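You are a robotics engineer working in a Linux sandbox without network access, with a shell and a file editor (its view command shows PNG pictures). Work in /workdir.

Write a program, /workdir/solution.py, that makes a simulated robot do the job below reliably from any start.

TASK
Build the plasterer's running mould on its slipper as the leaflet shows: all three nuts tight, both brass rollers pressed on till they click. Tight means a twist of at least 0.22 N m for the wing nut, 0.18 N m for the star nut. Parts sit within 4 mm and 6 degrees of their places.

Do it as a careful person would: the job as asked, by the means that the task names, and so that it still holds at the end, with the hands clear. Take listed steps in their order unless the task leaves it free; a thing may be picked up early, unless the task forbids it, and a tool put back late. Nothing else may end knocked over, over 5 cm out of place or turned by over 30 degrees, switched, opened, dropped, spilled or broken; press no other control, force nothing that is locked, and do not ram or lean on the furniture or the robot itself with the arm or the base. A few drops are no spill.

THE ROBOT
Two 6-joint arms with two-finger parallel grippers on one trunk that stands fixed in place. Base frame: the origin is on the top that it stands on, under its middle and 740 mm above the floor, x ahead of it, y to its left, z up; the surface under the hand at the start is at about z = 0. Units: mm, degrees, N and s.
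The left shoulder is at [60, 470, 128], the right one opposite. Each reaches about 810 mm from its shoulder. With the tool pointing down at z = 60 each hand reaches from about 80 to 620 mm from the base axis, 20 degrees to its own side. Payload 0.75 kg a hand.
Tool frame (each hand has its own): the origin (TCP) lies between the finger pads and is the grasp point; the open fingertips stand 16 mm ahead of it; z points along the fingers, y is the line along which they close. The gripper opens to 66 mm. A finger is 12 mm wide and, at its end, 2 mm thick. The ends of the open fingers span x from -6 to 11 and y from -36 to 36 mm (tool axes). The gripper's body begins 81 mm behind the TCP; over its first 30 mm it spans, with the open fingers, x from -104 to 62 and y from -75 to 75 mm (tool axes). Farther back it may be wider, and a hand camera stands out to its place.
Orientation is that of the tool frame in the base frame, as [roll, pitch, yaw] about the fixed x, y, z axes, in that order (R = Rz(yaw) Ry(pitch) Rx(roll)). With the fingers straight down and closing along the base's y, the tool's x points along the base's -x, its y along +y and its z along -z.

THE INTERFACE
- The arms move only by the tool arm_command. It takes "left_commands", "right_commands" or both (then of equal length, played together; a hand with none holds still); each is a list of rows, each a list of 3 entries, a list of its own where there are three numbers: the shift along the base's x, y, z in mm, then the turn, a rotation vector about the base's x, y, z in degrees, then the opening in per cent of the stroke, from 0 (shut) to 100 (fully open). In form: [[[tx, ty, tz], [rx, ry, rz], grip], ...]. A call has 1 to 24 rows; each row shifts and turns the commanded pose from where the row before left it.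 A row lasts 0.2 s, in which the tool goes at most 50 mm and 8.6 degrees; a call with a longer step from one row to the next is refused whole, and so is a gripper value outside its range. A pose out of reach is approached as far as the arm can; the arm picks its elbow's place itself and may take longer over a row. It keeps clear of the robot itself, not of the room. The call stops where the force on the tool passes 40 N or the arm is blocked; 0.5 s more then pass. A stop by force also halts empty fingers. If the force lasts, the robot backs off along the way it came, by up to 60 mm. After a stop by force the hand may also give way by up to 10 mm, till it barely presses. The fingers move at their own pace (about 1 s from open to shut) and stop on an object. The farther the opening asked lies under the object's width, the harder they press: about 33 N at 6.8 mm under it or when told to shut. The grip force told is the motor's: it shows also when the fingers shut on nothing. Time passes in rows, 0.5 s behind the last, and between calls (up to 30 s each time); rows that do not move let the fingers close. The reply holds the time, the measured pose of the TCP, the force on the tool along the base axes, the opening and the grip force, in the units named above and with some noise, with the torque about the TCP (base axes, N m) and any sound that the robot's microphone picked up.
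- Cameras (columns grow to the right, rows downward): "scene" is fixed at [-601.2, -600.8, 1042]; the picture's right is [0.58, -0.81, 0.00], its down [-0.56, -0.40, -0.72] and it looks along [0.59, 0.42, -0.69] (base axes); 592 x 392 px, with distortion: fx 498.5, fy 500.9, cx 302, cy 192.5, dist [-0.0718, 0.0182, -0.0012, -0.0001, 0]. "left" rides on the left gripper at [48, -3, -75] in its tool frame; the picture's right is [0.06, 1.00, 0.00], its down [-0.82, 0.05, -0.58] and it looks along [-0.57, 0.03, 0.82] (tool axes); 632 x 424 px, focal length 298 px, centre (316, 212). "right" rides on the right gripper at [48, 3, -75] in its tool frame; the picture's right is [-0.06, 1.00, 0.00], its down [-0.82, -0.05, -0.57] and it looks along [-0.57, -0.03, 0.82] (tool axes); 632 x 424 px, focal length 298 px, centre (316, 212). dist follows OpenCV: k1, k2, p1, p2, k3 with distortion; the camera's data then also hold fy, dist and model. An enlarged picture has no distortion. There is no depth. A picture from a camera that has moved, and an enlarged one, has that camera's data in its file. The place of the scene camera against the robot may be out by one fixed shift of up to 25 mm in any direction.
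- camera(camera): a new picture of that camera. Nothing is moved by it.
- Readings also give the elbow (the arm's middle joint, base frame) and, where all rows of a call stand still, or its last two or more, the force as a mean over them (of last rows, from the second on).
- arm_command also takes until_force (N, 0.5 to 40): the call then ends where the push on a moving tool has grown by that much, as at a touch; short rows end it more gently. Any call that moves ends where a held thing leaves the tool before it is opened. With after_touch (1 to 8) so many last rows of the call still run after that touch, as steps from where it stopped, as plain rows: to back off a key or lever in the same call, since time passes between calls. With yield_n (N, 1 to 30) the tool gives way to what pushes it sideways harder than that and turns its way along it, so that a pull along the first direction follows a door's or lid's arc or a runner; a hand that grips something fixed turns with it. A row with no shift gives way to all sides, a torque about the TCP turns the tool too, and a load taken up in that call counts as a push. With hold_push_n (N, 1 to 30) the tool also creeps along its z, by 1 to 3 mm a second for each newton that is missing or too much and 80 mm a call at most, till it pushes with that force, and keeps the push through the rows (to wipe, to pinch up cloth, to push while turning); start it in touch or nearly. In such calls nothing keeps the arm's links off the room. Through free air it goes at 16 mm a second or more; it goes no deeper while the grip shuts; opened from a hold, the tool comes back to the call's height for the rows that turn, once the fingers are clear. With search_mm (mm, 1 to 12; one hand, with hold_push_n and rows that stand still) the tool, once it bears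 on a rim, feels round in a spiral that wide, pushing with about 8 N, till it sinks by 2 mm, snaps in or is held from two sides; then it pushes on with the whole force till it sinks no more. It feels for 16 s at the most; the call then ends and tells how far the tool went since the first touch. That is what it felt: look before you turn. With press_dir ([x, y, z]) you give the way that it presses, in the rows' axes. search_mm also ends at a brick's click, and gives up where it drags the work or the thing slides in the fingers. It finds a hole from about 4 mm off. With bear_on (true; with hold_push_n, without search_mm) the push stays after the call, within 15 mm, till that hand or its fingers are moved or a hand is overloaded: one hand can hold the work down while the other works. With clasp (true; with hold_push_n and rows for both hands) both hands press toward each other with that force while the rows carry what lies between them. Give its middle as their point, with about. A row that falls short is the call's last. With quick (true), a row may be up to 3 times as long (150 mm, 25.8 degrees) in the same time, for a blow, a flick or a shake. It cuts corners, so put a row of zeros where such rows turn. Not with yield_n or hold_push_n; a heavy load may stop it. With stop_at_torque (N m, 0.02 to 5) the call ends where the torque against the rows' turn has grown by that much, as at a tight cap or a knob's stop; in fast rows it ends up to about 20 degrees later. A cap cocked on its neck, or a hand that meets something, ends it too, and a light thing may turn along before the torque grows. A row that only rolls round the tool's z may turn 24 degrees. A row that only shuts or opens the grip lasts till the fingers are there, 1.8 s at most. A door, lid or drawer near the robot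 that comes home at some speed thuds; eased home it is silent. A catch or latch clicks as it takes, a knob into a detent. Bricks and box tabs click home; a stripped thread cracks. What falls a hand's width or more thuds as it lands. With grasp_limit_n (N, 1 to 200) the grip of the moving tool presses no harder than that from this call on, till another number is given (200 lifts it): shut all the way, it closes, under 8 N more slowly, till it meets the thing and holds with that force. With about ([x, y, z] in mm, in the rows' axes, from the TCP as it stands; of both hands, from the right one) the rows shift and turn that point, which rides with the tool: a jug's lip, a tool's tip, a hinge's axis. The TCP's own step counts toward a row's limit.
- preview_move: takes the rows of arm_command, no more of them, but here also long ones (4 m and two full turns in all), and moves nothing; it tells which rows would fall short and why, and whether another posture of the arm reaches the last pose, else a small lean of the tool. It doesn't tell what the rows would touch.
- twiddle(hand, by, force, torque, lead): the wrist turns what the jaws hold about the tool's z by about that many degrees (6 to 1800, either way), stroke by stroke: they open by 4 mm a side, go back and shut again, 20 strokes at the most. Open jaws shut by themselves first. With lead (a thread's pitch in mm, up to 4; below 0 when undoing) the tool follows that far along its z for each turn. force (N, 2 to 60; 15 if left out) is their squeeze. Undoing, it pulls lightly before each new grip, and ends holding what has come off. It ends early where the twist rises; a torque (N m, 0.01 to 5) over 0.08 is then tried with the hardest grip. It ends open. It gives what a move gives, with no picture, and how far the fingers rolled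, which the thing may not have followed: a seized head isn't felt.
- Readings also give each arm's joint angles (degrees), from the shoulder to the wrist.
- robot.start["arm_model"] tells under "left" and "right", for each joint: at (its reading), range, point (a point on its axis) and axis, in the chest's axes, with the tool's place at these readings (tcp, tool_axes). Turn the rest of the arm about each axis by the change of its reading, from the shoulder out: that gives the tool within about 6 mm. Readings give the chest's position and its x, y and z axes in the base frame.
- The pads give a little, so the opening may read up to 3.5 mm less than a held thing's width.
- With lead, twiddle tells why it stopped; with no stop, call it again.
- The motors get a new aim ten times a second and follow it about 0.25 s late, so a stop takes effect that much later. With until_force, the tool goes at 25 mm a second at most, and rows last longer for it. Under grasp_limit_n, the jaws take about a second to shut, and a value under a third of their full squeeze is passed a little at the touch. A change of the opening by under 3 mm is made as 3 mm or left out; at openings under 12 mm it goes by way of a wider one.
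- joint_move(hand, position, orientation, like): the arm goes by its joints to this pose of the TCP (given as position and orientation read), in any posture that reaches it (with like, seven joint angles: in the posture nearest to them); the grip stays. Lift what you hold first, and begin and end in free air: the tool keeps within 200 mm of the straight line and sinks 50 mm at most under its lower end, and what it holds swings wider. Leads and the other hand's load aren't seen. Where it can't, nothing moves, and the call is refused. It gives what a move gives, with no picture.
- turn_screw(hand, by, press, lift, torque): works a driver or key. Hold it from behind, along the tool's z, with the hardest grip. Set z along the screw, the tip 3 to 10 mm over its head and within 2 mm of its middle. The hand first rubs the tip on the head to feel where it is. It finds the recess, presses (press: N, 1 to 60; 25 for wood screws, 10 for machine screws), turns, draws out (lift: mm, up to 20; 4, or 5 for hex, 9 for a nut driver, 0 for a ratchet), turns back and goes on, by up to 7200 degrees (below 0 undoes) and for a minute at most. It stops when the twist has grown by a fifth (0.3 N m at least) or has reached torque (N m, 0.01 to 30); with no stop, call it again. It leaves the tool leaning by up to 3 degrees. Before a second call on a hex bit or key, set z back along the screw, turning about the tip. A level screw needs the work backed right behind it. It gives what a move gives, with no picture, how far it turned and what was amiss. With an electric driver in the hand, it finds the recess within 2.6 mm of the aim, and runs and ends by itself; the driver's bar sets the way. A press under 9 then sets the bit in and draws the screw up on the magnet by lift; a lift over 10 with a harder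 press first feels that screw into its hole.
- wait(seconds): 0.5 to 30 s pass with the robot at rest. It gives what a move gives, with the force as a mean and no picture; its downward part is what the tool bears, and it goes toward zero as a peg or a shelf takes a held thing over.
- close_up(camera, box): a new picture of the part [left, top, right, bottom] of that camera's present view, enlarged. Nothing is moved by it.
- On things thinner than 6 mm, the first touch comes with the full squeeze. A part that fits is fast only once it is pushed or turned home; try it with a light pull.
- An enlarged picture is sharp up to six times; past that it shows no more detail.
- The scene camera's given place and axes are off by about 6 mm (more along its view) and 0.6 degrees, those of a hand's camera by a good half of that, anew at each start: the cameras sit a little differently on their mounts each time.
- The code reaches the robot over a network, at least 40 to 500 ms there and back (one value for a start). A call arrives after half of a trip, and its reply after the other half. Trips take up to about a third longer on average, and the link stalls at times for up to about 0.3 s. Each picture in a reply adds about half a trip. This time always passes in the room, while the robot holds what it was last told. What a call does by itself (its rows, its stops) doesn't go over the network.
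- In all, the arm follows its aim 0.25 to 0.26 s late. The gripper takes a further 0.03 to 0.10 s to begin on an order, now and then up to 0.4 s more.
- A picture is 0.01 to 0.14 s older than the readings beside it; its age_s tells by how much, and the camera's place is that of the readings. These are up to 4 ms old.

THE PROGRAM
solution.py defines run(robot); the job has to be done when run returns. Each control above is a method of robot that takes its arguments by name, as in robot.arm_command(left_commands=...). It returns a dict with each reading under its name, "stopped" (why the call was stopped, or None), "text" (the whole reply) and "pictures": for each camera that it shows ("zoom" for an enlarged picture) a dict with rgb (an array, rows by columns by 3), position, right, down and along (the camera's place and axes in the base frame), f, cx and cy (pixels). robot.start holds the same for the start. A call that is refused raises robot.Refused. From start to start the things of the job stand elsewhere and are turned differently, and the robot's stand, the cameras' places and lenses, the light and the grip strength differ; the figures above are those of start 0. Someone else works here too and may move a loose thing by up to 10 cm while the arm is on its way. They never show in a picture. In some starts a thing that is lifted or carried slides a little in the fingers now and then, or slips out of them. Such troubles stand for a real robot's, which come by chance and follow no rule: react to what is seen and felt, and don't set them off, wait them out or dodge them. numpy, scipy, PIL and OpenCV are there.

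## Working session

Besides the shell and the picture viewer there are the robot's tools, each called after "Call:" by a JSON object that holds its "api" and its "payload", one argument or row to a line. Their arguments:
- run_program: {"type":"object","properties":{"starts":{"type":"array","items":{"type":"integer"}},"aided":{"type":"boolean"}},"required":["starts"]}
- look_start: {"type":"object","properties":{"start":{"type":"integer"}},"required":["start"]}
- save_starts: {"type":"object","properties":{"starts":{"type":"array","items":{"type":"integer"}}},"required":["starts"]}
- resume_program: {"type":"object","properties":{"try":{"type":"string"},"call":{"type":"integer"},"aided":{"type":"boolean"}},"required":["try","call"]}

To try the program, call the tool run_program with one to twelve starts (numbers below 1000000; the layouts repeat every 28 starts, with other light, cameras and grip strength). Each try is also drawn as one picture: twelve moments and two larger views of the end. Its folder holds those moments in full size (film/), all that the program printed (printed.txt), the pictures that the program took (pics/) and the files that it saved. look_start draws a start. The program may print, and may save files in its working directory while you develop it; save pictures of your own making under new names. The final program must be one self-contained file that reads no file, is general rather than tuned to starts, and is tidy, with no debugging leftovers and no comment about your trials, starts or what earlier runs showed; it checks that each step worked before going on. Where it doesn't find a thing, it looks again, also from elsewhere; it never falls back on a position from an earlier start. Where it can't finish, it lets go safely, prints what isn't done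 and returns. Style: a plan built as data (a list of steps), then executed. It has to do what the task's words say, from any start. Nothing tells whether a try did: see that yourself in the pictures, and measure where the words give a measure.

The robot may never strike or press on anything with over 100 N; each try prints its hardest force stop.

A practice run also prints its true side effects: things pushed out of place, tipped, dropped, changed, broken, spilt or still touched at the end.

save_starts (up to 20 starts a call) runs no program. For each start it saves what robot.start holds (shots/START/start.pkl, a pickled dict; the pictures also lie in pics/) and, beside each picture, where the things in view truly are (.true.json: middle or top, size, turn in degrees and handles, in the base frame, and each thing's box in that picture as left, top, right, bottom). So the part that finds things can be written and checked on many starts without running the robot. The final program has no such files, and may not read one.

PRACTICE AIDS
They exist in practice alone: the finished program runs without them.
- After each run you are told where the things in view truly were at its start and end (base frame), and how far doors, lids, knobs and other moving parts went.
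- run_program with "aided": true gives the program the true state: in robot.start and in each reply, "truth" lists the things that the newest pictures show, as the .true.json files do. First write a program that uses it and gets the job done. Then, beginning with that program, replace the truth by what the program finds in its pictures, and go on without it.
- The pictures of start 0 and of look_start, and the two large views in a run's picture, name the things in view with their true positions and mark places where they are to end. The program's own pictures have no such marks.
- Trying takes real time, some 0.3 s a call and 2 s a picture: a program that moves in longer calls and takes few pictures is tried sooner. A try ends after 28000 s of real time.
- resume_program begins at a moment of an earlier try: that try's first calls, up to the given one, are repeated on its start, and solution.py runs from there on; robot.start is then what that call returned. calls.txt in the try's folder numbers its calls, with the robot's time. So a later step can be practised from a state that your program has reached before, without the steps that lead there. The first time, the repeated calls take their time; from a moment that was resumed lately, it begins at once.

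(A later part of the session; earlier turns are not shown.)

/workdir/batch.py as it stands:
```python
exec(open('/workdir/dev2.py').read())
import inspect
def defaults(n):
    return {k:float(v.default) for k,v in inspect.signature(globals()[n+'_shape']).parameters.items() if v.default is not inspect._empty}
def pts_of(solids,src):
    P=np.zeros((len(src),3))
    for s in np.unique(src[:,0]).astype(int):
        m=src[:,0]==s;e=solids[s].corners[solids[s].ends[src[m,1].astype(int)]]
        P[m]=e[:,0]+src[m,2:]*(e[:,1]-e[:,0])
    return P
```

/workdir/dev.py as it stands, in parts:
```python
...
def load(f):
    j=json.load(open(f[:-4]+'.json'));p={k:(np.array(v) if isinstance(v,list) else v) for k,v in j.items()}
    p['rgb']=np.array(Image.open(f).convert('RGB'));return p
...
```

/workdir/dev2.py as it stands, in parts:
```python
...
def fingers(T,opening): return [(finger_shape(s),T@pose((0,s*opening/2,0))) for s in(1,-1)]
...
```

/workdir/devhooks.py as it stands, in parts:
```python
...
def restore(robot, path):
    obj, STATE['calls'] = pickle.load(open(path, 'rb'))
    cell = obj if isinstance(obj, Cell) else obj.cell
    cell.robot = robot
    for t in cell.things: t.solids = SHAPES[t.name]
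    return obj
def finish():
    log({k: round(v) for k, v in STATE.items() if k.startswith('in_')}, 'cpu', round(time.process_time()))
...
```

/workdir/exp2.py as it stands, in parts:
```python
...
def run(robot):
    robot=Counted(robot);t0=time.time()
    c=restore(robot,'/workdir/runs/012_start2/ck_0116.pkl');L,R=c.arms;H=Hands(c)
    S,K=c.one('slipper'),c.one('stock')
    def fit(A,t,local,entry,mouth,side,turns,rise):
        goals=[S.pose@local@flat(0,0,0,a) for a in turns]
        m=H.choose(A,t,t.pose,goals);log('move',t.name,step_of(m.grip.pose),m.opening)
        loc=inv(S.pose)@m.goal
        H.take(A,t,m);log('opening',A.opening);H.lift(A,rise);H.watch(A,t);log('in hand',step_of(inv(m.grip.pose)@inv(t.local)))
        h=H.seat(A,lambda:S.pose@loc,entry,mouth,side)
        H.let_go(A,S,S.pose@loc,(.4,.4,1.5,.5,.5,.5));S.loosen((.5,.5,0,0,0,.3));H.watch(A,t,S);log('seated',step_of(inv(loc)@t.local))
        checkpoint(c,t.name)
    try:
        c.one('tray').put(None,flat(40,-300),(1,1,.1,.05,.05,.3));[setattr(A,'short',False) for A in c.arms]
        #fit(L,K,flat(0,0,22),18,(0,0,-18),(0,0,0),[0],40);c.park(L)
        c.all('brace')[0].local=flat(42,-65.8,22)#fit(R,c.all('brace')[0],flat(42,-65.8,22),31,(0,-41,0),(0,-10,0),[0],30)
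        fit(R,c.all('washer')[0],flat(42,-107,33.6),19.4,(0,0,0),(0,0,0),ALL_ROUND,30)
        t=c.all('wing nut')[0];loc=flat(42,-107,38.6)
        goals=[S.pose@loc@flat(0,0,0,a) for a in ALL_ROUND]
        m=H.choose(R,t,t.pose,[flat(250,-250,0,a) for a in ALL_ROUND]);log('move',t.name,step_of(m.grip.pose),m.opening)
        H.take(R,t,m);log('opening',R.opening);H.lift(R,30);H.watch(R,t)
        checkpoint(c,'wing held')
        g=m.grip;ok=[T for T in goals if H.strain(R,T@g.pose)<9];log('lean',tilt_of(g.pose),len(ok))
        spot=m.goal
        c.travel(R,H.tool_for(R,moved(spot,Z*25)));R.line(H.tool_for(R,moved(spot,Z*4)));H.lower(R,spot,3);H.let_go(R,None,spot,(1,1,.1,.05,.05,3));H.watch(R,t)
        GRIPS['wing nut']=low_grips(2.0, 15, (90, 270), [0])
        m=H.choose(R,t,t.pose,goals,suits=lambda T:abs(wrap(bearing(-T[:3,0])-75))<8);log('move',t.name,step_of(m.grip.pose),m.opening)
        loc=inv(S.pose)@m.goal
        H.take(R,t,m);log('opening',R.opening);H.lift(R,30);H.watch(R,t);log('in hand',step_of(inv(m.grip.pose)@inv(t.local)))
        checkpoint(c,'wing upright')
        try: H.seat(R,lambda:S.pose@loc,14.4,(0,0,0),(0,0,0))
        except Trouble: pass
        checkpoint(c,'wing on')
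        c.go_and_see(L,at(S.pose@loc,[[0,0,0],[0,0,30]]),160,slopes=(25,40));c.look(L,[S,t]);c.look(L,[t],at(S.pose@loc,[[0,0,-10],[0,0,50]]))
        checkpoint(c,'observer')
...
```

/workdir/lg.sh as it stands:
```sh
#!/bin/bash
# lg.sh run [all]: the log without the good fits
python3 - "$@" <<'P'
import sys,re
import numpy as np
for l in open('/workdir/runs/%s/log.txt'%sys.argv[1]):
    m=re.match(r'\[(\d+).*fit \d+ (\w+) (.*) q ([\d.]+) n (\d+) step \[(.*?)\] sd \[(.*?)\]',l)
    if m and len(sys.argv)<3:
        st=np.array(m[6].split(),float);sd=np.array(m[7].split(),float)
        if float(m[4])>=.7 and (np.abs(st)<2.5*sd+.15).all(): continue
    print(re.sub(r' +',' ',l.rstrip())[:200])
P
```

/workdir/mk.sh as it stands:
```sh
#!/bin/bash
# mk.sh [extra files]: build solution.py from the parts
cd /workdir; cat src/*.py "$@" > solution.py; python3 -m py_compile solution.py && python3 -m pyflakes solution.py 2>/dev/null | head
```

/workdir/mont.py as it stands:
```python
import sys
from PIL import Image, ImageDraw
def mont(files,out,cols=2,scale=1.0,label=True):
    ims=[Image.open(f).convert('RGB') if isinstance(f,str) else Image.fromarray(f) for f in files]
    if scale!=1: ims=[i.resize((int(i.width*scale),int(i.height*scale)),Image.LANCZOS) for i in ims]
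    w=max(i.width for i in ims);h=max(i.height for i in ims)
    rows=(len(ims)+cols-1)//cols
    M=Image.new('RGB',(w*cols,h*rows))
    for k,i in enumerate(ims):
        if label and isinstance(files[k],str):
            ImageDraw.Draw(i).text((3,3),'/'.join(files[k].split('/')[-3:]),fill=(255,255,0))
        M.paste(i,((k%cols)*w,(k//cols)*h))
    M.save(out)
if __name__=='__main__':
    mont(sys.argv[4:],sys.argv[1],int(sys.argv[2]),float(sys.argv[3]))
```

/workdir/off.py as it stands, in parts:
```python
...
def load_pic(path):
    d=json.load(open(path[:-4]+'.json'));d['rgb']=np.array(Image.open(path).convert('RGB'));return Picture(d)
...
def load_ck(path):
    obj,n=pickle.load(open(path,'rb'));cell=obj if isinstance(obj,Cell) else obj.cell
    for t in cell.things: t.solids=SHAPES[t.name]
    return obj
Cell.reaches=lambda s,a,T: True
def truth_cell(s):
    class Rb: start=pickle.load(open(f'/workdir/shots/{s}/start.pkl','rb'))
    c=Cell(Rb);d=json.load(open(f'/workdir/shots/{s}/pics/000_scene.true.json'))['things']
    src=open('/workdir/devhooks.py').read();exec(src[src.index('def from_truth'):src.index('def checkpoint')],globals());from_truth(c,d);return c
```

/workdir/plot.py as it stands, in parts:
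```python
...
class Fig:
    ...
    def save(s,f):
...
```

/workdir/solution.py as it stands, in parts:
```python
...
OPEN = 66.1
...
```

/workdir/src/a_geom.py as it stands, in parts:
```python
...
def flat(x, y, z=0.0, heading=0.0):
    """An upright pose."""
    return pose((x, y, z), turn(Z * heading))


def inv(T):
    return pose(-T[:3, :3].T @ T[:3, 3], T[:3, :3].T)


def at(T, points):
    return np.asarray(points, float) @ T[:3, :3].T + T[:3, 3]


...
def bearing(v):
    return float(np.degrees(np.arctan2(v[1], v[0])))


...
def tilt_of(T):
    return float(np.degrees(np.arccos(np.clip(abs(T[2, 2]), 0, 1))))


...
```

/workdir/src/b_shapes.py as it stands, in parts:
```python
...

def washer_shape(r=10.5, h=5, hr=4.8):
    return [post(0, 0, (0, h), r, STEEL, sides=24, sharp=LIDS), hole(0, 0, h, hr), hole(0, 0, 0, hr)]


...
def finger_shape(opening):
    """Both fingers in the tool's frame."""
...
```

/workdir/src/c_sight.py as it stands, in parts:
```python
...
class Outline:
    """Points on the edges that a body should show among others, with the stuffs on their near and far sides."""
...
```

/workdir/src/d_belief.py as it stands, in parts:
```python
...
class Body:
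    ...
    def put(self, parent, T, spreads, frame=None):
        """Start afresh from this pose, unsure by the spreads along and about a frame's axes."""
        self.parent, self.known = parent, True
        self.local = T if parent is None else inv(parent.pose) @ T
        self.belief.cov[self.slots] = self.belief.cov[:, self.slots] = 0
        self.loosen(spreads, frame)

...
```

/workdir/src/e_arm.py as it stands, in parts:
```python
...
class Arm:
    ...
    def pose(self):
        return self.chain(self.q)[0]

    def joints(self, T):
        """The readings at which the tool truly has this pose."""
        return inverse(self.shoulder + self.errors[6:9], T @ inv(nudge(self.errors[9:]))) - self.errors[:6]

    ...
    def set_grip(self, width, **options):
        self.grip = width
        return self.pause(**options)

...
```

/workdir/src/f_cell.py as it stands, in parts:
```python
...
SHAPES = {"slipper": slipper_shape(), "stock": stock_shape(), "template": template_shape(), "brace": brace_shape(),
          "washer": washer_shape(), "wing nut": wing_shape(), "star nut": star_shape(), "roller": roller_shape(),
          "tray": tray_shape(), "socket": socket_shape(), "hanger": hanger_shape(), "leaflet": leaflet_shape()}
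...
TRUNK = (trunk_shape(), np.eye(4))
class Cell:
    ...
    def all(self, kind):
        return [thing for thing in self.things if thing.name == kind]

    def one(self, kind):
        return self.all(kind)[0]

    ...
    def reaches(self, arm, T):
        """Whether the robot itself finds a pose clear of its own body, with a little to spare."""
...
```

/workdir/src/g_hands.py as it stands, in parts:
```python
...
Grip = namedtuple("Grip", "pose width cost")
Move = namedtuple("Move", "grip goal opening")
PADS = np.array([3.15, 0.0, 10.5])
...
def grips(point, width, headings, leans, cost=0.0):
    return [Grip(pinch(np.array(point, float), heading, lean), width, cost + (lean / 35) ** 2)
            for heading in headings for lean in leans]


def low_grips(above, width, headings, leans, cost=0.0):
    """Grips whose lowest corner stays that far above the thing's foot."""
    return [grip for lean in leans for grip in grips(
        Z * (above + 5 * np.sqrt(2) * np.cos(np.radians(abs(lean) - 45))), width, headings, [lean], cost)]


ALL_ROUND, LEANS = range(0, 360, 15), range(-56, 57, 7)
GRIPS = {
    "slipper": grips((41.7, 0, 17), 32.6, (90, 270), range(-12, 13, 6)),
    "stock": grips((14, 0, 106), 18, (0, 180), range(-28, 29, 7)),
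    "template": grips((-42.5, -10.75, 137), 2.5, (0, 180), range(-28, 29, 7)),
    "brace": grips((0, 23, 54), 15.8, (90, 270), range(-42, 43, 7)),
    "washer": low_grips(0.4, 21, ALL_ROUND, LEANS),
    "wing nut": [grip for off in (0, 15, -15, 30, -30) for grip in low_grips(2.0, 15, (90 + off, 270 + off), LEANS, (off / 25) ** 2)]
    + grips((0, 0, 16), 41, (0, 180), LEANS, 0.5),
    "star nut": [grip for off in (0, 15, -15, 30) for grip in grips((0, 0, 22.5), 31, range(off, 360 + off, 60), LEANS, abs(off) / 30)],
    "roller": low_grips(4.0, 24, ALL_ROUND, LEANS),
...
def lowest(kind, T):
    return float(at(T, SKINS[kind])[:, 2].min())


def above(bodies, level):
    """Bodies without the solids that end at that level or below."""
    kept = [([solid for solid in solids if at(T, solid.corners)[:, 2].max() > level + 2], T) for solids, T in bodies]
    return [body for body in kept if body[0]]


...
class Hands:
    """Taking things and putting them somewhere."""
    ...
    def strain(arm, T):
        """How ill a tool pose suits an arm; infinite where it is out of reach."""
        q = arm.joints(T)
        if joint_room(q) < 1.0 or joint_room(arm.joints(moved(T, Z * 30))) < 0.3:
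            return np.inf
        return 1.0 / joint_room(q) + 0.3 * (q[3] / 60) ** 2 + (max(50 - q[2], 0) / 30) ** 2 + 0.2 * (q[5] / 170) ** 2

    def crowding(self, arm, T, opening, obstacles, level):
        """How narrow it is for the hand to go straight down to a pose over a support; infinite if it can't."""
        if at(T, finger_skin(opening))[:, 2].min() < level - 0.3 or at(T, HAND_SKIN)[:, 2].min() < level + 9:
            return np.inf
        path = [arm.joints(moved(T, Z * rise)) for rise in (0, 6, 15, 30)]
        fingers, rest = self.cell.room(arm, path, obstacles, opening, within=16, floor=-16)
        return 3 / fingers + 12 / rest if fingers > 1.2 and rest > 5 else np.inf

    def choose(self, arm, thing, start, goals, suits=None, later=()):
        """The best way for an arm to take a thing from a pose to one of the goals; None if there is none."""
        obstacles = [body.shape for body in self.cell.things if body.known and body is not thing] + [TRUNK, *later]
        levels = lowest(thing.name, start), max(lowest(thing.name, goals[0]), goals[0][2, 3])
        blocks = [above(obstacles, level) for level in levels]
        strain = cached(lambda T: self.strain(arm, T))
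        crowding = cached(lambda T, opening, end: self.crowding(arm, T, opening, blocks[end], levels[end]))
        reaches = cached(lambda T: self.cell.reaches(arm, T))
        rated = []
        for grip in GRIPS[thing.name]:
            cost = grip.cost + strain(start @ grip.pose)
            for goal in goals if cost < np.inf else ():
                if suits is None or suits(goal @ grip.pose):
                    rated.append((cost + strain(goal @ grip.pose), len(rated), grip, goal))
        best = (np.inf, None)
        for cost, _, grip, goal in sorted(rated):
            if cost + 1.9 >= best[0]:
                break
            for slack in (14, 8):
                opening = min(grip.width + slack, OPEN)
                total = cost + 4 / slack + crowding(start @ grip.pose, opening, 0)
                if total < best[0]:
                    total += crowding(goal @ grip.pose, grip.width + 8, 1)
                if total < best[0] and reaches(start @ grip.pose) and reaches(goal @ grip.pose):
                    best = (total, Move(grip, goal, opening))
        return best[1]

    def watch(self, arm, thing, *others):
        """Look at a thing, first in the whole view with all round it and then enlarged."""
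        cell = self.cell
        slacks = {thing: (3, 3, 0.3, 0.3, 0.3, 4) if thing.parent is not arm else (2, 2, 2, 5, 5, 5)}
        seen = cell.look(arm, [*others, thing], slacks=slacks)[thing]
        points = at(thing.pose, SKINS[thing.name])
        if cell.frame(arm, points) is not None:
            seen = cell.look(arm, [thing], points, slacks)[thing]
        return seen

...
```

```bash
cd /workdir && python3 - <<'E'
s=open('/workdir/src/g_hands.py').read()
s=s.replace('Move = namedtuple("Move", "grip goal opening")','Move = namedtuple("Move", "cost grip goal opening")')
s=s.replace("ALL_ROUND, LEANS = range(0, 360, 15), range(-56, 57, 7)","ALL_ROUND, LEANS = range(0, 360, 10), range(-56, 57, 4)")
s=s.replace("for off in (0, 15, -15, 30, -30) for grip in low_grips(2.0, 15, (90 + off, 270 + off), LEANS, (off / 25) ** 2)]","for off in range(-30, 31, 10) for grip in low_grips(2.0, 15, (90 + off, 270 + off), LEANS, (off / 25) ** 2)]")
s=s.replace('''[grip for off in (0, 15, -15, 30) for grip in grips((0, 0, 22.5), 31, range(off, 360 + off, 60), LEANS, abs(off) / 30)]''','''[grip for off in range(-20, 31, 10) for grip in grips((0, 0, 22.5), 31, range(off, 360 + off, 60), LEANS, abs(off) / 30)]''')
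s=s.replace("return 3 / fingers + 12 / rest if fingers > 1.2 and rest > 5 else np.inf","return 3 / fingers + 12 / rest if fingers > 0.7 and rest > 4 else np.inf")
a=s.index('    def choose(');b=s.index('    def watch(')
s=s[:a]+'''    def moves(self, arm, thing, start, goals, suits=None, later=()):
        """The ways for an arm to take a thing from a pose to one of the goals, the best first."""
        obstacles = [body.shape for body in self.cell.things if body.known and body is not thing] + [TRUNK, *later]
        levels = lowest(thing.name, start), max(lowest(thing.name, goals[0]), goals[0][2, 3])
        blocks = [above(obstacles, level) for level in levels]

        @cached
        def ending(T, width):
            cost = self.strain(arm, T) if suits is None or suits(T) else np.inf
            return cost + self.crowding(arm, T, width + 8, blocks[1], levels[1]) if cost < np.inf else cost

        rated = sorted((grip.cost + self.strain(arm, start @ grip.pose), k) for k, grip in enumerate(GRIPS[thing.name]))
        found, bound = [], np.inf
        for cost, k in rated:
            if cost + 2.1 >= bound:
                break
            grip, best = GRIPS[thing.name][k], (np.inf, OPEN)
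            for slack in (5, 9, 14):
                opening = min(grip.width + slack, OPEN)
                crowding = self.crowding(arm, start @ grip.pose, opening, blocks[0], levels[0])
                if crowding == np.inf:
                    break
                best = min(best, (cost + 5 / slack + crowding, opening))
            if best[0] + 0.9 < bound:
                more, n = min((ending(goal @ grip.pose, grip.width), n) for n, goal in enumerate(goals))
                if more < np.inf:
                    found.append(Move(best[0] + more, grip, goals[n], best[1]))
                    tight = min(arm.spare(arm.joints(T @ grip.pose), best[1]) for T in (start, goals[n])) < 12
                    bound = min(bound, found[-1].cost + 3 * tight)
        return sorted(found, key=lambda move: move.cost)

    def choose(self, arm, thing, start, goals, suits=None, later=()):
        """The best of those ways that the robot's own check passes too; None if there is none."""
        needed = -np.inf
        for move in self.moves(arm, thing, start, goals, suits, later):
            T = start @ move.grip.pose
            spare = arm.spare(arm.joints(T), move.opening)
            if spare > needed:
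                if spare <= 18 and arm.load is None:
                    arm.set_grip(move.opening)
                if self.cell.reaches(arm, T):
                    return move
                needed = spare + 1
        return None

'''+s[b:]
open('/workdir/src/g_hands.py','w').write(s)
E
cat > t3.py <<'E'
exec(open('off.py').read())
import time
for s in range(14):
    c=truth_cell(s);H=Hands(c);L,R=c.arms;S=c.one('slipper');S.local=flat(208,-5)
    for k in ('brace','stock','template'):
        for t in c.all(k): t.known=False
    out=[]
    for kind,A,goal in (('washer',R,flat(250,-112,55.6)),('wing nut',R,flat(250,-112,60.6)),('star nut',L,flat(220,-5,148)),('roller',L,flat(158,110,22))):
        for t in c.all(kind):
            if not t.known: out.append(kind[:4]+' ?');continue
            t0=time.time();M=H.moves(A,t,t.pose,[goal@flat(0,0,0,a) for a in ALL_ROUND])
            if not M: out.append('%s NONE(%d,%d) %.0fs'%(kind[:4],*t.pose[:2,3],time.time()-t0));continue
            m=M[0];T=t.pose@m.grip.pose
            out.append('%s c%.1f l%d sp%d o%d %.0fs'%(kind[:4],m.cost,tilt_of(T),A.spare(A.joints(T),m.opening),m.opening-m.grip.width,time.time()-t0))
    print(s,' | '.join(out),flush=True)
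E
python3 t3.py
```

```text
0 wash c5.9 l26 sp23 o5 1s | wash c4.5 l35 sp0 o9 2s | wing c3.1 l19 sp28 o14 1s | wing c3.4 l24 sp12 o14 0s | star c4.5 l35 sp9 o14 2s | roll c3.1 l19 sp91 o14 1s | roll c4.0 l31 sp120 o14 1s
1 wash c3.5 l31 sp23 o14 0s | wash c3.3 l24 sp3 o14 1s | wing c3.4 l19 sp57 o14 0s | wing c4.4 l19 sp25 o14 2s | star c2.8 l15 sp9 o14 1s | roll c3.6 l28 sp115 o14 1s | roll c6.5 l52 sp62 o14 0s
2 wash c5.2 l24 sp-3 o14 2s | wash c7.8 l44 sp20 o14 1s | wing c2.9 l15 sp28 o14 0s | wing c4.6 l24 sp17 o14 0s | star c4.4 l40 sp32 o14 0s | roll c3.6 l12 sp122 o14 3s | roll c4.1 l35 sp13 o14 1s
3 wash c3.6 l24 sp13 o14 1s | wash NONE(26,-340) 1s | wing c3.3 l19 sp51 o14 0s | wing c4.9 l28 sp7 o14 1s | star c3.4 l27 sp11 o14 0s | roll c5.7 l0 sp92 o14 4s | roll c2.7 l12 sp89 o14 3s
4 wash c3.6 l24 sp11 o14 1s | wash c5.2 l28 sp0 o5 1s | wing c3.3 l24 sp12 o14 0s | wing c3.8 l15 sp20 o14 0s | star c4.8 l4 sp-1 o14 5s | roll c2.8 l12 sp103 o14 2s | roll c3.2 l24 sp70 o14 1s
5 wash c3.5 l31 sp23 o14 0s | wash c5.3 l25 sp3 o9 0s | wing c3.1 l20 sp35 o14 0s | wing c3.8 l31 sp9 o14 2s | star c3.9 l35 sp30 o14 0s | roll c3.0 l19 sp100 o14 1s | roll c2.9 l12 sp31 o14 2s
6 wash c3.5 l31 sp23 o14 0s | wash c4.7 l35 sp0 o9 1s | wing c3.0 l20 sp37 o14 1s | wing c3.7 l31 sp20 o14 0s | star c5.5 l24 sp-1 o9 2s | roll c4.2 l35 sp125 o14 1s | roll c3.2 l24 sp148 o14 1s
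7 wash NONE(12,-279) 1s | wash c4.5 l35 sp0 o9 2s | wing c3.3 l19 sp8 o14 0s | wing c3.9 l24 sp8 o14 2s | star c3.2 l24 sp7 o14 0s | roll c2.8 l12 sp108 o14 3s | roll c5.3 l48 sp82 o14 1s
8 wash c3.9 l27 sp3 o14 2s | wash ? | wing c3.5 l19 sp60 o14 0s | wing c3.3 l19 sp22 o14 0s | star c6.1 l56 sp81 o14 0s | roll c6.2 l52 sp100 o14 0s | roll c2.7 l8 sp72 o14 3s
9 wash c3.2 l19 sp37 o14 1s | wash c4.5 l35 sp0 o9 1s | wing c3.2 l15 sp52 o14 0s | wing c5.7 l31 sp-2 o5 1s | star c4.8 l35 sp2 o14 1s | roll c3.7 l31 sp99 o14 1s | roll c2.8 l15 sp90 o14 3s
10 wash c3.5 l31 sp36 o14 0s | wash NONE(12,-318) 1s | wing c3.4 l24 sp14 o14 0s | wing c3.9 l19 sp16 o14 0s | star c2.7 l11 sp54 o14 1s | roll c3.0 l15 sp122 o14 3s | roll c3.4 l11 sp100 o14 3s
11 wash c5.3 l27 sp1 o9 0s | wash c4.7 l27 sp1 o9 2s | wing c3.1 l19 sp14 o14 0s | wing c4.8 l28 sp15 o14 1s | star c3.6 l27 sp23 o14 0s | roll c3.4 l28 sp100 o14 1s | roll c2.8 l15 sp62 o14 2s
12 wash c3.4 l24 sp6 o14 2s | wash c4.5 l35 sp0 o9 1s | wing c2.9 l20 sp26 o14 1s | wing c4.9 l28 sp12 o14 0s | star c3.1 l20 sp8 o14 1s | roll c2.9 l15 sp100 o14 2s | roll c4.0 l35 sp66 o14 1s
13 wash c3.6 l31 sp36 o14 0s | wash c4.0 l31 sp4 o14 1s | wing c3.5 l19 sp49 o14 0s | wing c4.0 l24 sp1 o14 2s | star c3.0 l20 sp75 o14 0s | roll c5.0 l44 sp100 o14 1s | roll c4.8 l40 sp43 o14 0s
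```

```bash
cd /workdir && sed -i "s/\[setattr(A,'short',False) for A in c.arms\]/[(setattr(A,'short',False),A.forget_aim()) for A in c.arms]/" exp2.py && sed -i "s/abs(wrap(bearing(-T\[:3,0\])-75))<8/abs(wrap(bearing(-T[:3,0])-70))<8/" exp2.py && ./mk.sh devhooks.py exp2.py
```

```text
(no output)
```

Call:
{"api": "resume_program", "payload": {
  "try": "012_start2",
  "call": 116
}}

```text
start 2: the program ran to its end; ended at 143 s after 3 calls; force stops 0; side effects: none; picture: runs/018_start2/film.png
truly, at the start (base frame, mm): mould slipper middle [212.0, -24.0, 27.0], turned -74.0 degrees; mould stock middle [215.0, 195.0, 83.0], turned -90.0 degrees; zinc template middle [161.0, 314.0, 89.0], turned -90.0 degrees; mould brace middle [177.0, -349.0, 48.0], turned -92.0 degrees; thick washer middle [23.0, -282.0, 11.0], turned -101.0 degrees; mould brace middle [256.0, -340.0, 48.0], turned -117.0 degrees; thick washer middle [16.0, -320.0, 11.0], turned -88.0 degrees; wing nut middle [81.0, -267.0, 20.0], turned -61.0 degrees; guide roller middle [136.0, 157.0, 9.0], turned -88.0 degrees; wing nut middle [67.0, -329.0, 20.0], turned -98.0 degrees; guide roller middle [-2.0, 285.0, 9.0], turned -76.0 degrees; star nut middle [-5.0, 228.0, 15.0], turned -63.0 degrees; masking tape roll middle [510.0, 450.0, 18.0], turned -90.0 degrees; leaflet middle [485.0, -46.0, 133.0], turned -86.0 degrees
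truly, at the end (base frame, mm): mould slipper middle [208.0, -8.0, 27.0], turned -90.0 degrees; mould stock middle [208.0, -8.0, 83.0], turned -89.0 degrees; zinc template middle [161.0, 314.0, 89.0], turned -90.0 degrees; mould brace middle [250.0, -73.0, 70.0], turned -90.0 degrees; thick washer middle [23.0, -282.0, 11.0], turned -101.0 degrees; mould brace middle [256.0, -340.0, 48.0], turned -117.0 degrees; thick washer middle [16.0, -320.0, 11.0], turned -88.0 degrees; wing nut middle [81.0, -267.0, 20.0], turned -61.0 degrees; guide roller middle [136.0, 157.0, 9.0], turned -88.0 degrees; wing nut middle [67.0, -329.0, 20.0], turned -98.0 degrees; guide roller middle [-2.0, 285.0, 9.0], turned -76.0 degrees; star nut middle [-5.0, 228.0, 15.0], turned -63.0 degrees; leaflet middle [485.0, -46.0, 133.0], turned -86.0 degrees; masking tape roll middle [510.0, 450.0, 18.0], turned -90.0 degrees
real 7.227216482162476
```

```bash
cd /workdir && ./lg.sh 018_start2; cat > t4.py <<'E'
exec(open('off.py').read())
c=load_ck('runs/012_start2/ck_0116.pkl');H=Hands(c);L,R=c.arms;c.one('tray').put(None,flat(40,-300),(1,1,.1,.05,.05,.3))
print(R.errors)
t=c.all('washer')[0];print(t.pose[:3,3])
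for m in H.moves(R,t,t.pose,[flat(250,-112,55.6,a) for a in ALL_ROUND]):
    T=t.pose@m.grip.pose;q=R.joints(T);print('%.1f'%m.cost,q,'head %.0f lean %.0f'%(bearing(-T[:3,0]),tilt_of(T)),R.spare(q,m.opening),m.opening)
E
python3 t4.py
```

```text
[118 142s] move washer [ 6.7 -2.4 15.3 -27.1 -153.9 -5.8] 35
[119 143s] Traceback (most recent call last):
 File "solution.py", line 1363, in run
 fit(R,c.all('washer')[0],flat(42,-107,33.6),19.4,(0,0,0),(0,0,0),ALL_ROUND,30)
 ~~~^^^^^^^^^^^^^^^^^^^^^^^^^^^^^^^^^^^^^^^^^^^^^^^^^^^^^^^^^^^^^^^^^^^^^^^^^^^
 File "solution.py", line 1355, in fit
 H.take(A,t,m);log('opening',A.opening);H.lift(A,rise);H.watch(A,t);log('in hand',step_of(inv(m.grip.pose)@inv(t.local)))
 ~~~~~~^^^^^^^
 File "solution.py", line 1196, in take
 cell.travel(arm, moved(thing.pose @ grip.pose, hover))
 ~~~~~~~~~~~^^^^^^^^^^^^^^^^^^^^^^^^^^^^^^^^^^^^^^^^^^^
 File "solution.py", line 984, in travel
 path = self.route(arm, goal)
 File "solution.py", line 954, in route
 ends = [np.minimum(self.room(arm, [q], obstacles, load=load) - 1.5, wanted) for q in (start, goal)]
 ~~~~~~~~~^^^^^^^^^^^^^^^^^^^^^^^^^^^^^^^^
 File "solution.py", line 929, in room
 fingers, rest = (min(gaps(points, obstacles, within).min(), points[:, 2].min() - floor) for points in groups)
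 ^^^^^^^^^^^^^
 File "solution.py", line 929, in <genexpr>
 fingers, rest = (min(gaps(points, obstacles, within).min(), points[:, 2].min() - floor) for points in groups)
 ~~~~^^^^^^^^^^^^^^^^^^^^^^^^^^^
 File "solution.py", line 327, in gaps
 low, high = np.array([solid.low for solid in solids]), np.array([solid.high for solid in solids])
 ^^^^^^^^^
AttributeError: 'Solid' object has no attribute 'low'

[119 143s] {'in_arm_command': 4, 'in_preview_move': 0} cpu 3
[-0.18  0.07  0.41  0.6  -0.77  0.2  -0.81 -1.19  1.04  0.03 -0.27  0.16 -0.01 -0.2   0.05]
[  23. -282.    8.]
4.6 [ 73.5  -16.81 155.8   34.84  45.66  66.62] head -20 lean 24 -1.0567860143049614 35
4.9 [  71.35  -16.28  156.19   39.36   47.32 -118.88] head 160 lean 28 -1.8796442682294554 35
5.1 [  74.16  -23.72  161.88   43.34   38.64 -100.81] head 140 lean 28 -2.6411891440778135 35
5.1 [ 73.66 -13.65 152.97  32.51  48.98  59.11] head -10 lean 24 7.606400735349993 26
5.2 [ 69.6  -11.73 153.09  36.55  51.04  51.93] head -10 lean 28 5.237588440535205 26
5.5 [  72.84  -27.44  166.22   52.     34.71 -100.56] head 130 lean 32 -3.7815643889375963 35
5.6 [ 65.79  -9.42 153.08  39.95  53.31  45.38] head -10 lean 32 3.1979611094351412 26
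5.6 [  71.68  -12.94  153.15   36.34   50.91 -125.57] head 170 lean 28 6.368947436190723 26
5.8 [  67.72  -10.81  153.22   39.86   53.24 -132.27] head 170 lean 32 4.048828919297449 26
5.9 [ 74.33 -20.2  158.53  36.51  41.99  75.55] head -30 lean 24 -4.744106925504283 35
6.0 [ 62.26  -6.74 152.94  42.75  55.72  39.44] head -10 lean 36 1.5516085731220244 26
6.1 [ 68.98 -15.21 156.36  39.81  47.56  58.14] head -20 lean 28 -4.917173761866721 35
6.2 [  64.03   -8.31  153.14   42.76   55.71 -138.37] head 170 lean 36 2.0560917672043786 26
6.5 [ 59.05  -3.76 152.66  45.    58.18  34.08] head -10 lean 40 0.36117452079550105 26
6.7 [  60.64   -5.47  152.94   45.09   58.24 -143.88] head 170 lean 40 0.4545295534672533 26
7.2 [  57.56   -2.35  152.6    46.93   60.8  -148.86] head 170 lean 44 -0.6937692554829056 26
7.6 [  60.61    0.88  148.15   41.76   64.11 -150.67] head 180 lean 44 15.333841573153109 26
7.7 [  54.8     1.01  152.13   48.36   63.33 -153.37] head 170 lean 48 -1.3321791859945051 26
```

```bash
cd /workdir && python3 - <<'E'
s=open('/workdir/devhooks.py').read()
s=s.replace("    for t in cell.things: t.solids = SHAPES[t.name]\n","    for t in cell.things: t.solids = SHAPES[t.name]\n    for a in cell.arms: a.fingers.solids = finger_shape(a.opening)\n")
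open('/workdir/devhooks.py','w').write(s)
s=open('/workdir/off.py').read()
s=s.replace("    for t in cell.things: t.solids=SHAPES[t.name]\n","    for t in cell.things: t.solids=SHAPES[t.name]\n    for a in cell.arms: a.fingers.solids = finger_shape(a.opening)\n")
open('/workdir/off.py','w').write(s)
E
./mk.sh devhooks.py exp2.py
```

```text
(no output)
```

Call:
{"api": "resume_program", "payload": {
  "try": "012_start2",
  "call": 116
}}

```text
start 2: the program ran to its end; ended at 149 s after 7 calls; force stops 0; side effects: none; picture: runs/019_start2/film.png
truly, at the start (base frame, mm): mould slipper middle [212.0, -24.0, 27.0], turned -74.0 degrees; mould stock middle [215.0, 195.0, 83.0], turned -90.0 degrees; zinc template middle [161.0, 314.0, 89.0], turned -90.0 degrees; mould brace middle [177.0, -349.0, 48.0], turned -92.0 degrees; thick washer middle [23.0, -282.0, 11.0], turned -101.0 degrees; mould brace middle [256.0, -340.0, 48.0], turned -117.0 degrees; thick washer middle [16.0, -320.0, 11.0], turned -88.0 degrees; wing nut middle [81.0, -267.0, 20.0], turned -61.0 degrees; guide roller middle [136.0, 157.0, 9.0], turned -88.0 degrees; wing nut middle [67.0, -329.0, 20.0], turned -98.0 degrees; guide roller middle [-2.0, 285.0, 9.0], turned -76.0 degrees; star nut middle [-5.0, 228.0, 15.0], turned -63.0 degrees; masking tape roll middle [510.0, 450.0, 18.0], turned -90.0 degrees; leaflet middle [485.0, -46.0, 133.0], turned -86.0 degrees
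truly, at the end (base frame, mm): mould slipper middle [208.0, -8.0, 27.0], turned -90.0 degrees; mould stock middle [208.0, -8.0, 83.0], turned -89.0 degrees; zinc template middle [161.0, 314.0, 89.0], turned -90.0 degrees; mould brace middle [250.0, -73.0, 70.0], turned -90.0 degrees; thick washer middle [23.0, -282.0, 11.0], turned -101.0 degrees; mould brace middle [256.0, -340.0, 48.0], turned -117.0 degrees; thick washer middle [16.0, -320.0, 11.0], turned -88.0 degrees; wing nut middle [81.0, -267.0, 20.0], turned -61.0 degrees; guide roller middle [136.0, 157.0, 9.0], turned -88.0 degrees; wing nut middle [67.0, -329.0, 20.0], turned -98.0 degrees; guide roller middle [-2.0, 285.0, 9.0], turned -76.0 degrees; star nut middle [-5.0, 228.0, 15.0], turned -63.0 degrees; masking tape roll middle [510.0, 450.0, 18.0], turned -90.0 degrees
real 15.770600080490112
```

```bash
cd /workdir && ./lg.sh 019_start2 all | tail -32; ls runs/019_start2/ov
```

```text
[118 142s] move washer [ 6.7 -2.4 15.3 -27.1 -153.9 -5.8] 35
[122 148s] fit 122 right tray q 0.95 n 243 step [-0.9 0.3 0.5 -0. -0.1 0.1] sd [1.6 1.8 1. 0.3 0.3 0.4]
[122 148s] fit 122 right washer q 0.50 n 92 step [-0.3 0.6 0.5 0. 0. -0. ] sd [1.3 1.3 0.6 0.2 0.2 0.2]
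[122 148s] fit 122 right washer q 0.47 n 92 step [-0.3 0.7 0.9 0. 0. 0. ] sd [3.3 3.3 0.7 0.4 0.4 4. ]
[123 148s] fit 123 right washer q 0.53 n 220 step [ 0.1 1.2 0.5 0.1 0. -0. ] sd [1.3 1.3 0.6 0.2 0.2 0.2]
[123 148s] fit 123 right washer q 0.53 n 220 step [ 0.1 1.1 0.7 0. -0. 0.3] sd [3.3 3.3 0.7 0.4 0.4 4. ]
[123 148s] Traceback (most recent call last):
 File "solution.py", line 1364, in run
 fit(R,c.all('washer')[0],flat(42,-107,33.6),19.4,(0,0,0),(0,0,0),ALL_ROUND,30)
 ~~~^^^^^^^^^^^^^^^^^^^^^^^^^^^^^^^^^^^^^^^^^^^^^^^^^^^^^^^^^^^^^^^^^^^^^^^^^^^
 File "solution.py", line 1356, in fit
 H.take(A,t,m);log('opening',A.opening);H.lift(A,rise);H.watch(A,t);log('in hand',step_of(inv(m.grip.pose)@inv(t.local)))
 ~~~~~~^^^^^^^
 File "solution.py", line 1199, in take
 raise Trouble("the %s isn't where it was" % thing.name)
devmod.Trouble: the washer isn't where it was

[123 148s] {'in_arm_command': 9, 'in_preview_move': 0, 'in_camera': 1, 'in_close_up': 1} cpu 5
0122_right.jpg
0123_right.jpg
```

```bash
cd /workdir && python3 mont.py v/a.png 2 1 runs/019_start2/ov/0122_right.jpg runs/019_start2/ov/0123_right.jpg
```

```text
(no output)
```

View /workdir/v/a.png

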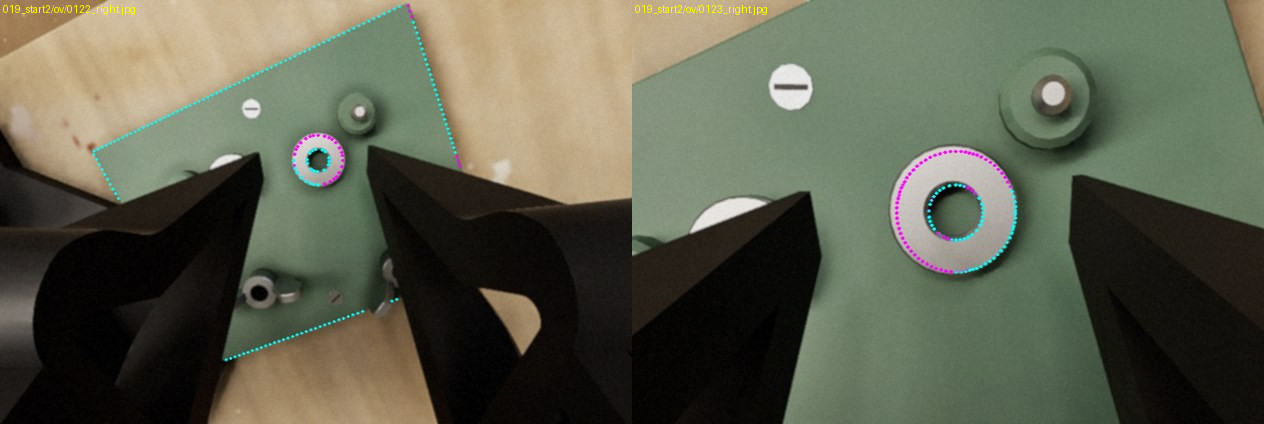

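```bash
cd /workdir && python3 - <<'E'
import json,collections
D=collections.defaultdict(list)
for s in range(14):
    for t in json.load(open(f'shots/{s}/pics/000_scene.true.json'))['things']:
        D[t['name']].append(tuple(t['size']))
        if s==2 and 'washer' in t['name']: print(t)
for k,v in D.items(): print(k,collections.Counter(v))
E
cat shapefit.py
```

```text
{'name': 'thick washer', 'centre': [23.0, -282.0, 11.0], 'size': [21.0, 21.0, 5.0], 'yaw': -101.0, 'tilt': 0, 'foot_top_z': [8.0, 13.0], 'box': [397, 211, 406, 219]}
{'name': 'thick washer', 'centre': [16.0, -320.0, 11.0], 'size': [21.0, 21.0, 5.0], 'yaw': -88.0, 'tilt': 0, 'foot_top_z': [8.0, 13.0], 'box': [411, 213, 420, 222]}
mould slipper Counter({(280.0, 116.0, 53.0): 14})
mould stock Counter({(18.0, 110.0, 158.0): 14})
zinc template Counter({(21.0, 81.0, 149.0): 14})
mould brace Counter({(112.0, 28.0, 95.0): 28})
thick washer Counter({(21.0, 21.0, 5.0): 27})
wing nut Counter({(42.0, 15.0, 23.0): 28})
guide roller Counter({(24.0, 24.0, 18.0): 28})
star nut Counter({(34.0, 29.0, 29.0): 14})
masking tape roll Counter({(96.0, 96.0, 36.0): 14})
leaflet Counter({(420.0, 193.0, 265.0): 11})
exec(open('/workdir/batch.py').read())
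V=pickle.load(open('v1.pkl','rb'))+pickle.load(open('v2.pkl','rb'))
for v in V: v['pic']=Picture(v['p'])
kinds='slipper stock template brace washer wing star roller tray socket hanger'.split()
par={k:defaults(k) for k in kinds};p0={k:dict(v) for k,v in par.items()}
FIX={('slipper','L'),('slipper','W'),('slipper','sh'),('stock','L'),('stock','td'),('stock','tx'),('brace','L'),('brace','H'),('washer','h'),('star','dome'),('template','z0')}
pk=[(k,n) for k in kinds for n in par[k] if (k,n) not in FIX];pi={a:i for i,a in enumerate(pk)}
obj={};obj0={};oi={};N=len(pk)
for s in set(v['s'] for v in V):
    names,b=truth_bodies(json.load(open(f'shots/{s}/pics/000_scene.true.json'))['things']);obj[s]=[[n,x[1]] for n,x in zip(names,b)];obj0[s]=[x[1] for x in b]
    for j,n in enumerate(names):
        key=(n,) if n in('stock','template','tray','socket','hanger') else (s,j)
        if key not in oi: oi[key]=N;N+=3
        obj[s][j].append(oi[key])
D=[0,1,5]
for it,reach in enumerate((5,5,4,4,3,3,3)):
    sh={k:globals()[k+'_shape'](**par[k]) for k in kinds};sh2={(k,n):globals()[k+'_shape'](**{**par[k],n:par[k][n]+.01}) for k,n in pk}
    H=np.zeros((N,N));g=np.zeros(N);back=[];qs=[]
    for v in V:
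        pic=v['pic'];cam=v['cam'];b=[(sh[n],T) for n,T,_ in obj[v['s']]];zf=max(1,pic.f/700)**.7
        F=[] if v['side']=='scene' else fingers(cam@inv(v['M']),66.1)
        o=Outline(pic,cam,b+F,range(len(b)))
        if len(o.points)<30: back.append(None);continue
        off,w=find_edges(pic,o,int(reach*zf));E=edge_rows(pic,cam,o.points,o.across);J=np.zeros((len(off),N));Jc=-E@twists(cam)
        for j,(n,T,i) in enumerate(obj[v['s']]):
            m=o.body==j
            if not m.any(): continue
            J[m,i:i+3]=(E[m]@twists(T))[:,D];P0=pts_of(sh[n],o.source[m]);El=E[m,:3]@T[:3,:3]
            for q in par[n]:
                if (n,q) in pi and len(sh2[n,q])==len(sh[n]): J[m,pi[n,q]]=((pts_of(sh2[n,q],o.source[m])-P0)*El).sum(1)/.01
        sc=reach*zf/3.5;ww=w/(1+(off/sc)**2)**2/sc**2;v['q']=((w>.25)&(abs(off)<1.0*zf)).mean();qs.append(v['q'])
        Pi=np.diag([1/15**2]*3+[1/(.6 if v['side']=='scene' else 4)**2]*3)
        A=Jc.T@(Jc*ww[:,None])+Pi;Bm=Jc.T@(J*ww[:,None]);gc=Jc.T@(ww*off)+Pi@step_of(inv(cam)@pic.told);Ai=np.linalg.inv(A)
        H+=J.T@(J*ww[:,None])-Bm.T@Ai@Bm;g+=J.T@(ww*off)-Bm.T@Ai@gc;back.append((Ai,Bm,gc))
    for (k,n),i in pi.items(): H[i,i]+=1/1.5**2;g[i]+=(p0[k][n]-par[k][n])/1.5**2*.2
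    seen=set()
    for s in obj:
        for (n,T,i),T0 in zip(obj[s],obj0[s]):
            if i in seen: continue
            seen.add(i);w=1/np.array([.01,.01,.01] if n=='stock' else [3,3,.01] if n in('tray',) else [.01]*3 if n in('socket','hanger','template') else [.4,.4,.4])**2
            H[i:i+3,i:i+3]+=np.diag(w);g[i:i+3]+=w*step_of(inv(T)@T0)[D]
    d=np.linalg.solve(H,g);sd=np.sqrt(np.diag(np.linalg.inv(H)))
    for (k,n),i in pi.items(): par[k][n]+=np.clip(d[i]*1.3,-2,2)
    for s in obj:
        for e in obj[s]: st=np.zeros(6);st[D]=d[e[2]:e[2]+3];e[1]=e[1]@nudge(st)
    for v,bk in zip(V,back):
        if bk: v['cam']=v['cam']@nudge(bk[0]@(bk[2]-bk[1]@d))
    print(it,np.mean(qs).round(3),np.sort(qs)[:6].round(2),flush=True)
for k in kinds: print(k,', '.join(f"{n}={x:.2f}"+(f"(±{sd[pi[k,n]]:.1f})" if (k,n) in pi and sd[pi[k,n]]>.15 else '') for n,x in par[k].items()))
print([ (n,step_of(T).round(1)) for n,T,_ in obj[2] if n=='tray'])
for v in V: del v['pic']
pickle.dump((V,obj,par),open('fit.pkl','wb'))
```

```bash
cd /workdir && cat > t5.py <<'E'
exec(open('off.py').read())
run='runs/019_start2';F=pickle.load(open(run+'/fits.pkl','rb'));P=sorted(glob.glob(run+'/pics/*.png'));print(P)
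ims=[]
for f,p in ((F[1],P[-2]),(F[-1],P[-1])):
    pic=load_pic(p);cam=f['cam'];print(pic.f,cam[:3,3],pic.told[:3,3],f['T'][:3,3],at(inv(cam),f['T'][:3,3]))
    im=pic.rgb.copy()
    for k,T in (('tray',[T for n,T in f['others'] if n=='tray'][0]),('wing nut',[T for n,T in f['others'] if n=='wing nut'][0]),('washer',[T for n,T in f['others'] if n=='washer'][0])):
        o=Outline(pic,cam,(SHAPES[k],T),[(finger_shape(f['opening']),f['tool'])],3)
        for q in o.pixels: cv2.circle(im,tuple(int(v) for v in np.round(q*8)),4,(0,255,255),-1,cv2.LINE_AA,3)
    ims.append(im)
g=pic.rgb[:,:,0].astype(float)-pic.rgb[:,:,1]
m=(g>0).astype(np.uint8);n,l,st,ce=cv2.connectedComponentsWithStats(m);k=l[165,320];print(st[k],ce[k])
Image.fromarray(np.hstack(ims)).save('v/a.png')
E
python3 t5.py
```

```text
['runs/019_start2/pics/144_right.png', 'runs/019_start2/pics/151_right.png', 'runs/019_start2/pics/152_zoom.png']
297.6 [  18.87 -275.92  142.56] [  17.7 -275.6  144.7] [  22.74 -281.39    8.53] [  1.1  -23.07 132.2 ]
720.5 [  18.87 -276.02  142.56] [  17.7 -275.7  144.7] [  23.11 -280.91    8.73] [  1.77 -22.91 132.  ]
[  258   146   127   130 10492] [321.16 209.37]
```

View /workdir/v/a.png

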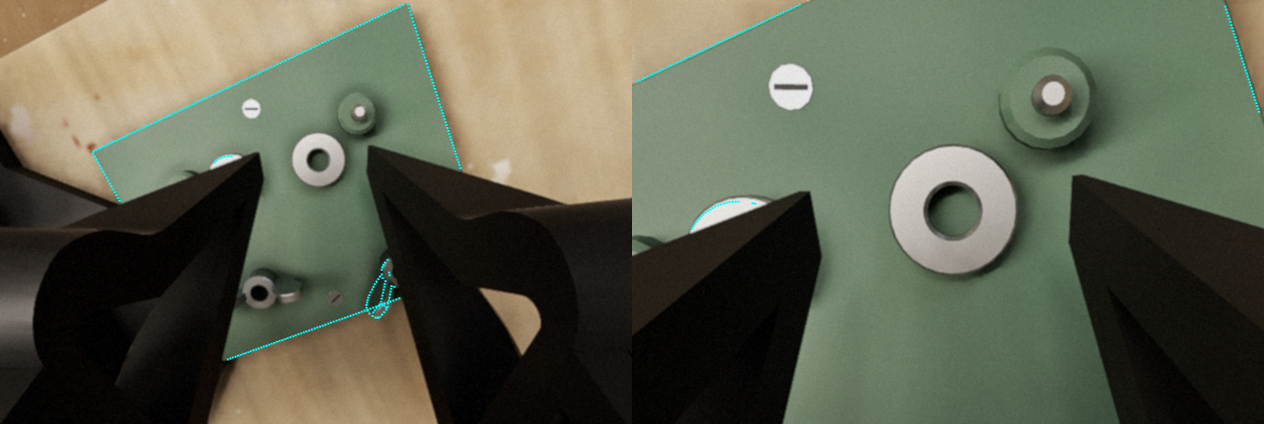

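```bash
cd /workdir && sed -i 's/def washer_shape(r=10.5, h=5, hr=4.8)/def washer_shape(r=11.0, h=5, hr=5.0)/' src/b_shapes.py && sed -i 's/"washer": low_grips(0.4, 21,/"washer": low_grips(0.4, 21.5,/' src/g_hands.py && ./mk.sh devhooks.py exp2.py
```

```text
(no output)
```

Call:
{"api": "resume_program", "payload": {
  "try": "012_start2",
  "call": 116
}}

```text
start 2: the program ran to its end; ended at 200 s after 56 calls; force stops 0; side effects: none; picture: runs/020_start2/film.png
truly, at the start (base frame, mm): mould slipper middle [212.0, -24.0, 27.0], turned -74.0 degrees; mould stock middle [215.0, 195.0, 83.0], turned -90.0 degrees; zinc template middle [161.0, 314.0, 89.0], turned -90.0 degrees; mould brace middle [177.0, -349.0, 48.0], turned -92.0 degrees; thick washer middle [23.0, -282.0, 11.0], turned -101.0 degrees; mould brace middle [256.0, -340.0, 48.0], turned -117.0 degrees; thick washer middle [16.0, -320.0, 11.0], turned -88.0 degrees; wing nut middle [81.0, -267.0, 20.0], turned -61.0 degrees; guide roller middle [136.0, 157.0, 9.0], turned -88.0 degrees; wing nut middle [67.0, -329.0, 20.0], turned -98.0 degrees; guide roller middle [-2.0, 285.0, 9.0], turned -76.0 degrees; star nut middle [-5.0, 228.0, 15.0], turned -63.0 degrees; masking tape roll middle [510.0, 450.0, 18.0], turned -90.0 degrees; leaflet middle [485.0, -46.0, 133.0], turned -86.0 degrees
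truly, at the end (base frame, mm): mould slipper middle [208.0, -8.0, 27.0], turned -90.0 degrees; mould stock middle [208.0, -8.0, 83.0], turned -89.0 degrees; zinc template middle [161.0, 314.0, 89.0], turned -90.0 degrees; mould brace middle [250.0, -73.0, 70.0], turned -90.0 degrees; thick washer middle [250.0, -114.0, 37.0], turned -100.0 degrees; mould brace middle [256.0, -340.0, 48.0], turned -117.0 degrees; thick washer middle [16.0, -320.0, 11.0], turned -88.0 degrees; wing nut middle [250.0, -252.0, 12.0], turned 70.0 degrees; guide roller middle [136.0, 157.0, 9.0], turned -88.0 degrees; wing nut middle [67.0, -329.0, 20.0], turned -98.0 degrees; guide roller middle [-2.0, 285.0, 9.0], turned -76.0 degrees; star nut middle [-5.0, 228.0, 15.0], turned -63.0 degrees; leaflet middle [485.0, -46.0, 133.0], turned -86.0 degrees; masking tape roll middle [510.0, 450.0, 18.0], turned -90.0 degrees
real 112.49845433235168
```

```bash
cd /workdir && ./lg.sh 020_start2 | tail -52; ls runs/020_start2/ov | tr '\n' ' '; python3 mont.py v/a.png 4 0.62 runs/020_start2/ov/*.jpg
```

```text
[118 143s] move washer [ 6.7 -2.4 15.3 -27.1 -153.9 -5.8] 35.5
[131 156s] arm_command {} stopped: None right hand out of reach, approached as far as the arm can: row 1 (row 1: the arm would meet the robot's body; short by 5.0 mm and 0.0 degrees)
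[132 157s] opening 20.3
[135 158s] in hand [-1.5 -0. -2.2 -0.1 0.3 0. ]
[138 163s] fit 138 right slipper q 0.21 n 122 step [-0.7 -0.3 -0. -0. 0. 0.1] sd [1.2 1.1 1. 0.3 0.2 0.3]
[138 163s] fit 138 right stock q 0.27 n 31 step [-0.4 -0.4 -0.3 -0.1 -0. 0. ] sd [1.1 1.1 1. 0.3 0.3 0.3]
[138 163s] fit 138 right washer q 0.66 n 97 step [-0.1 -0.1 0.2 0.1 0.1 -0.1] sd [0.2 0.2 0.3 1.6 2.3 1.4]
[140 165s] fit 140 right slipper q 0.26 n 176 step [-0.2 -0. -0.1 -0. 0. 0. ] sd [0.4 0.5 0.7 0.2 0.2 0.2]
[141 166s] aligned [-0.1 -0.5 22.1 0. 0.1 0. ]
[142 167s] lower [-0.5 -1. 15.6 0.1 0.4 0.1]
[143 168s] lower [-0.5 -0.9 11.2 0.2 0.2 0.2]
[144 169s] lower [-0.6 -1. 4.6 0.1 0.2 0.2]
[145 170s] lower [-0.8 -0.9 1. 0.5 0.3 0.2]
[146 171s] lower [0.6 0.3 1. 0.4 0. 0.1]
[149 174s] fit 149 right slipper q 0.30 n 76 step [-0.3 -0.3 0. -0. 0. -0. ] sd [0.8 0.7 0.8 0.2 0.2 0.4]
[150 174s] seated [ 0.1 0.1 2.4 0. -0.1 -0. ]
[150 174s] CHECKPOINT washer
[152 176s] move wing nut [ -0. -5.9 17.4 -118.7 -118.7 -16.7] 29
[162 186s] opening 13.9
[165 188s] CHECKPOINT wing held
[165 188s] lean 15.999999999999995 35
[168 195s] lower [-0. 0.8 -0.7 0.3 0.1 0. ]
[172 199s] fit 172 right wing nut q 0.69 n 211 step [ 0.1 0.1 0.1 -0. 0. -0.1] sd [0.2 0.2 0.7 0.2 0.2 0.3]
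[172 199s] fit 172 right wing nut q 0.66 n 216 step [ 0.1 0.1 0.2 -0. 0.1 -1. ] sd [3. 3. 0.7 0.4 0.4 4. ]
[172 199s] Traceback (most recent call last):
 File "solution.py", line 1374, in run
 m=H.choose(R,t,t.pose,goals,suits=lambda T:abs(wrap(bearing(-T[:3,0])-70))<8);log('move',t.name,step_of(m.grip.pose),m.opening)
 ^^^^^^
AttributeError: 'NoneType' object has no attribute 'grip'

[172 199s] {'in_arm_command': 84, 'in_preview_move': 1, 'in_camera': 7, 'in_close_up': 11} cpu 10
0122_right.jpg 0123_right.jpg 0127_right.jpg 0134_right.jpg 0135_right.jpg 0138_right.jpg 0140_right.jpg 0149_right.jpg 0150_right.jpg 0156_right.jpg 0157_right.jpg 0160_right.jpg 0164_right.jpg 0165_right.jpg 0171_right.jpg 0172_right.jpg 
```

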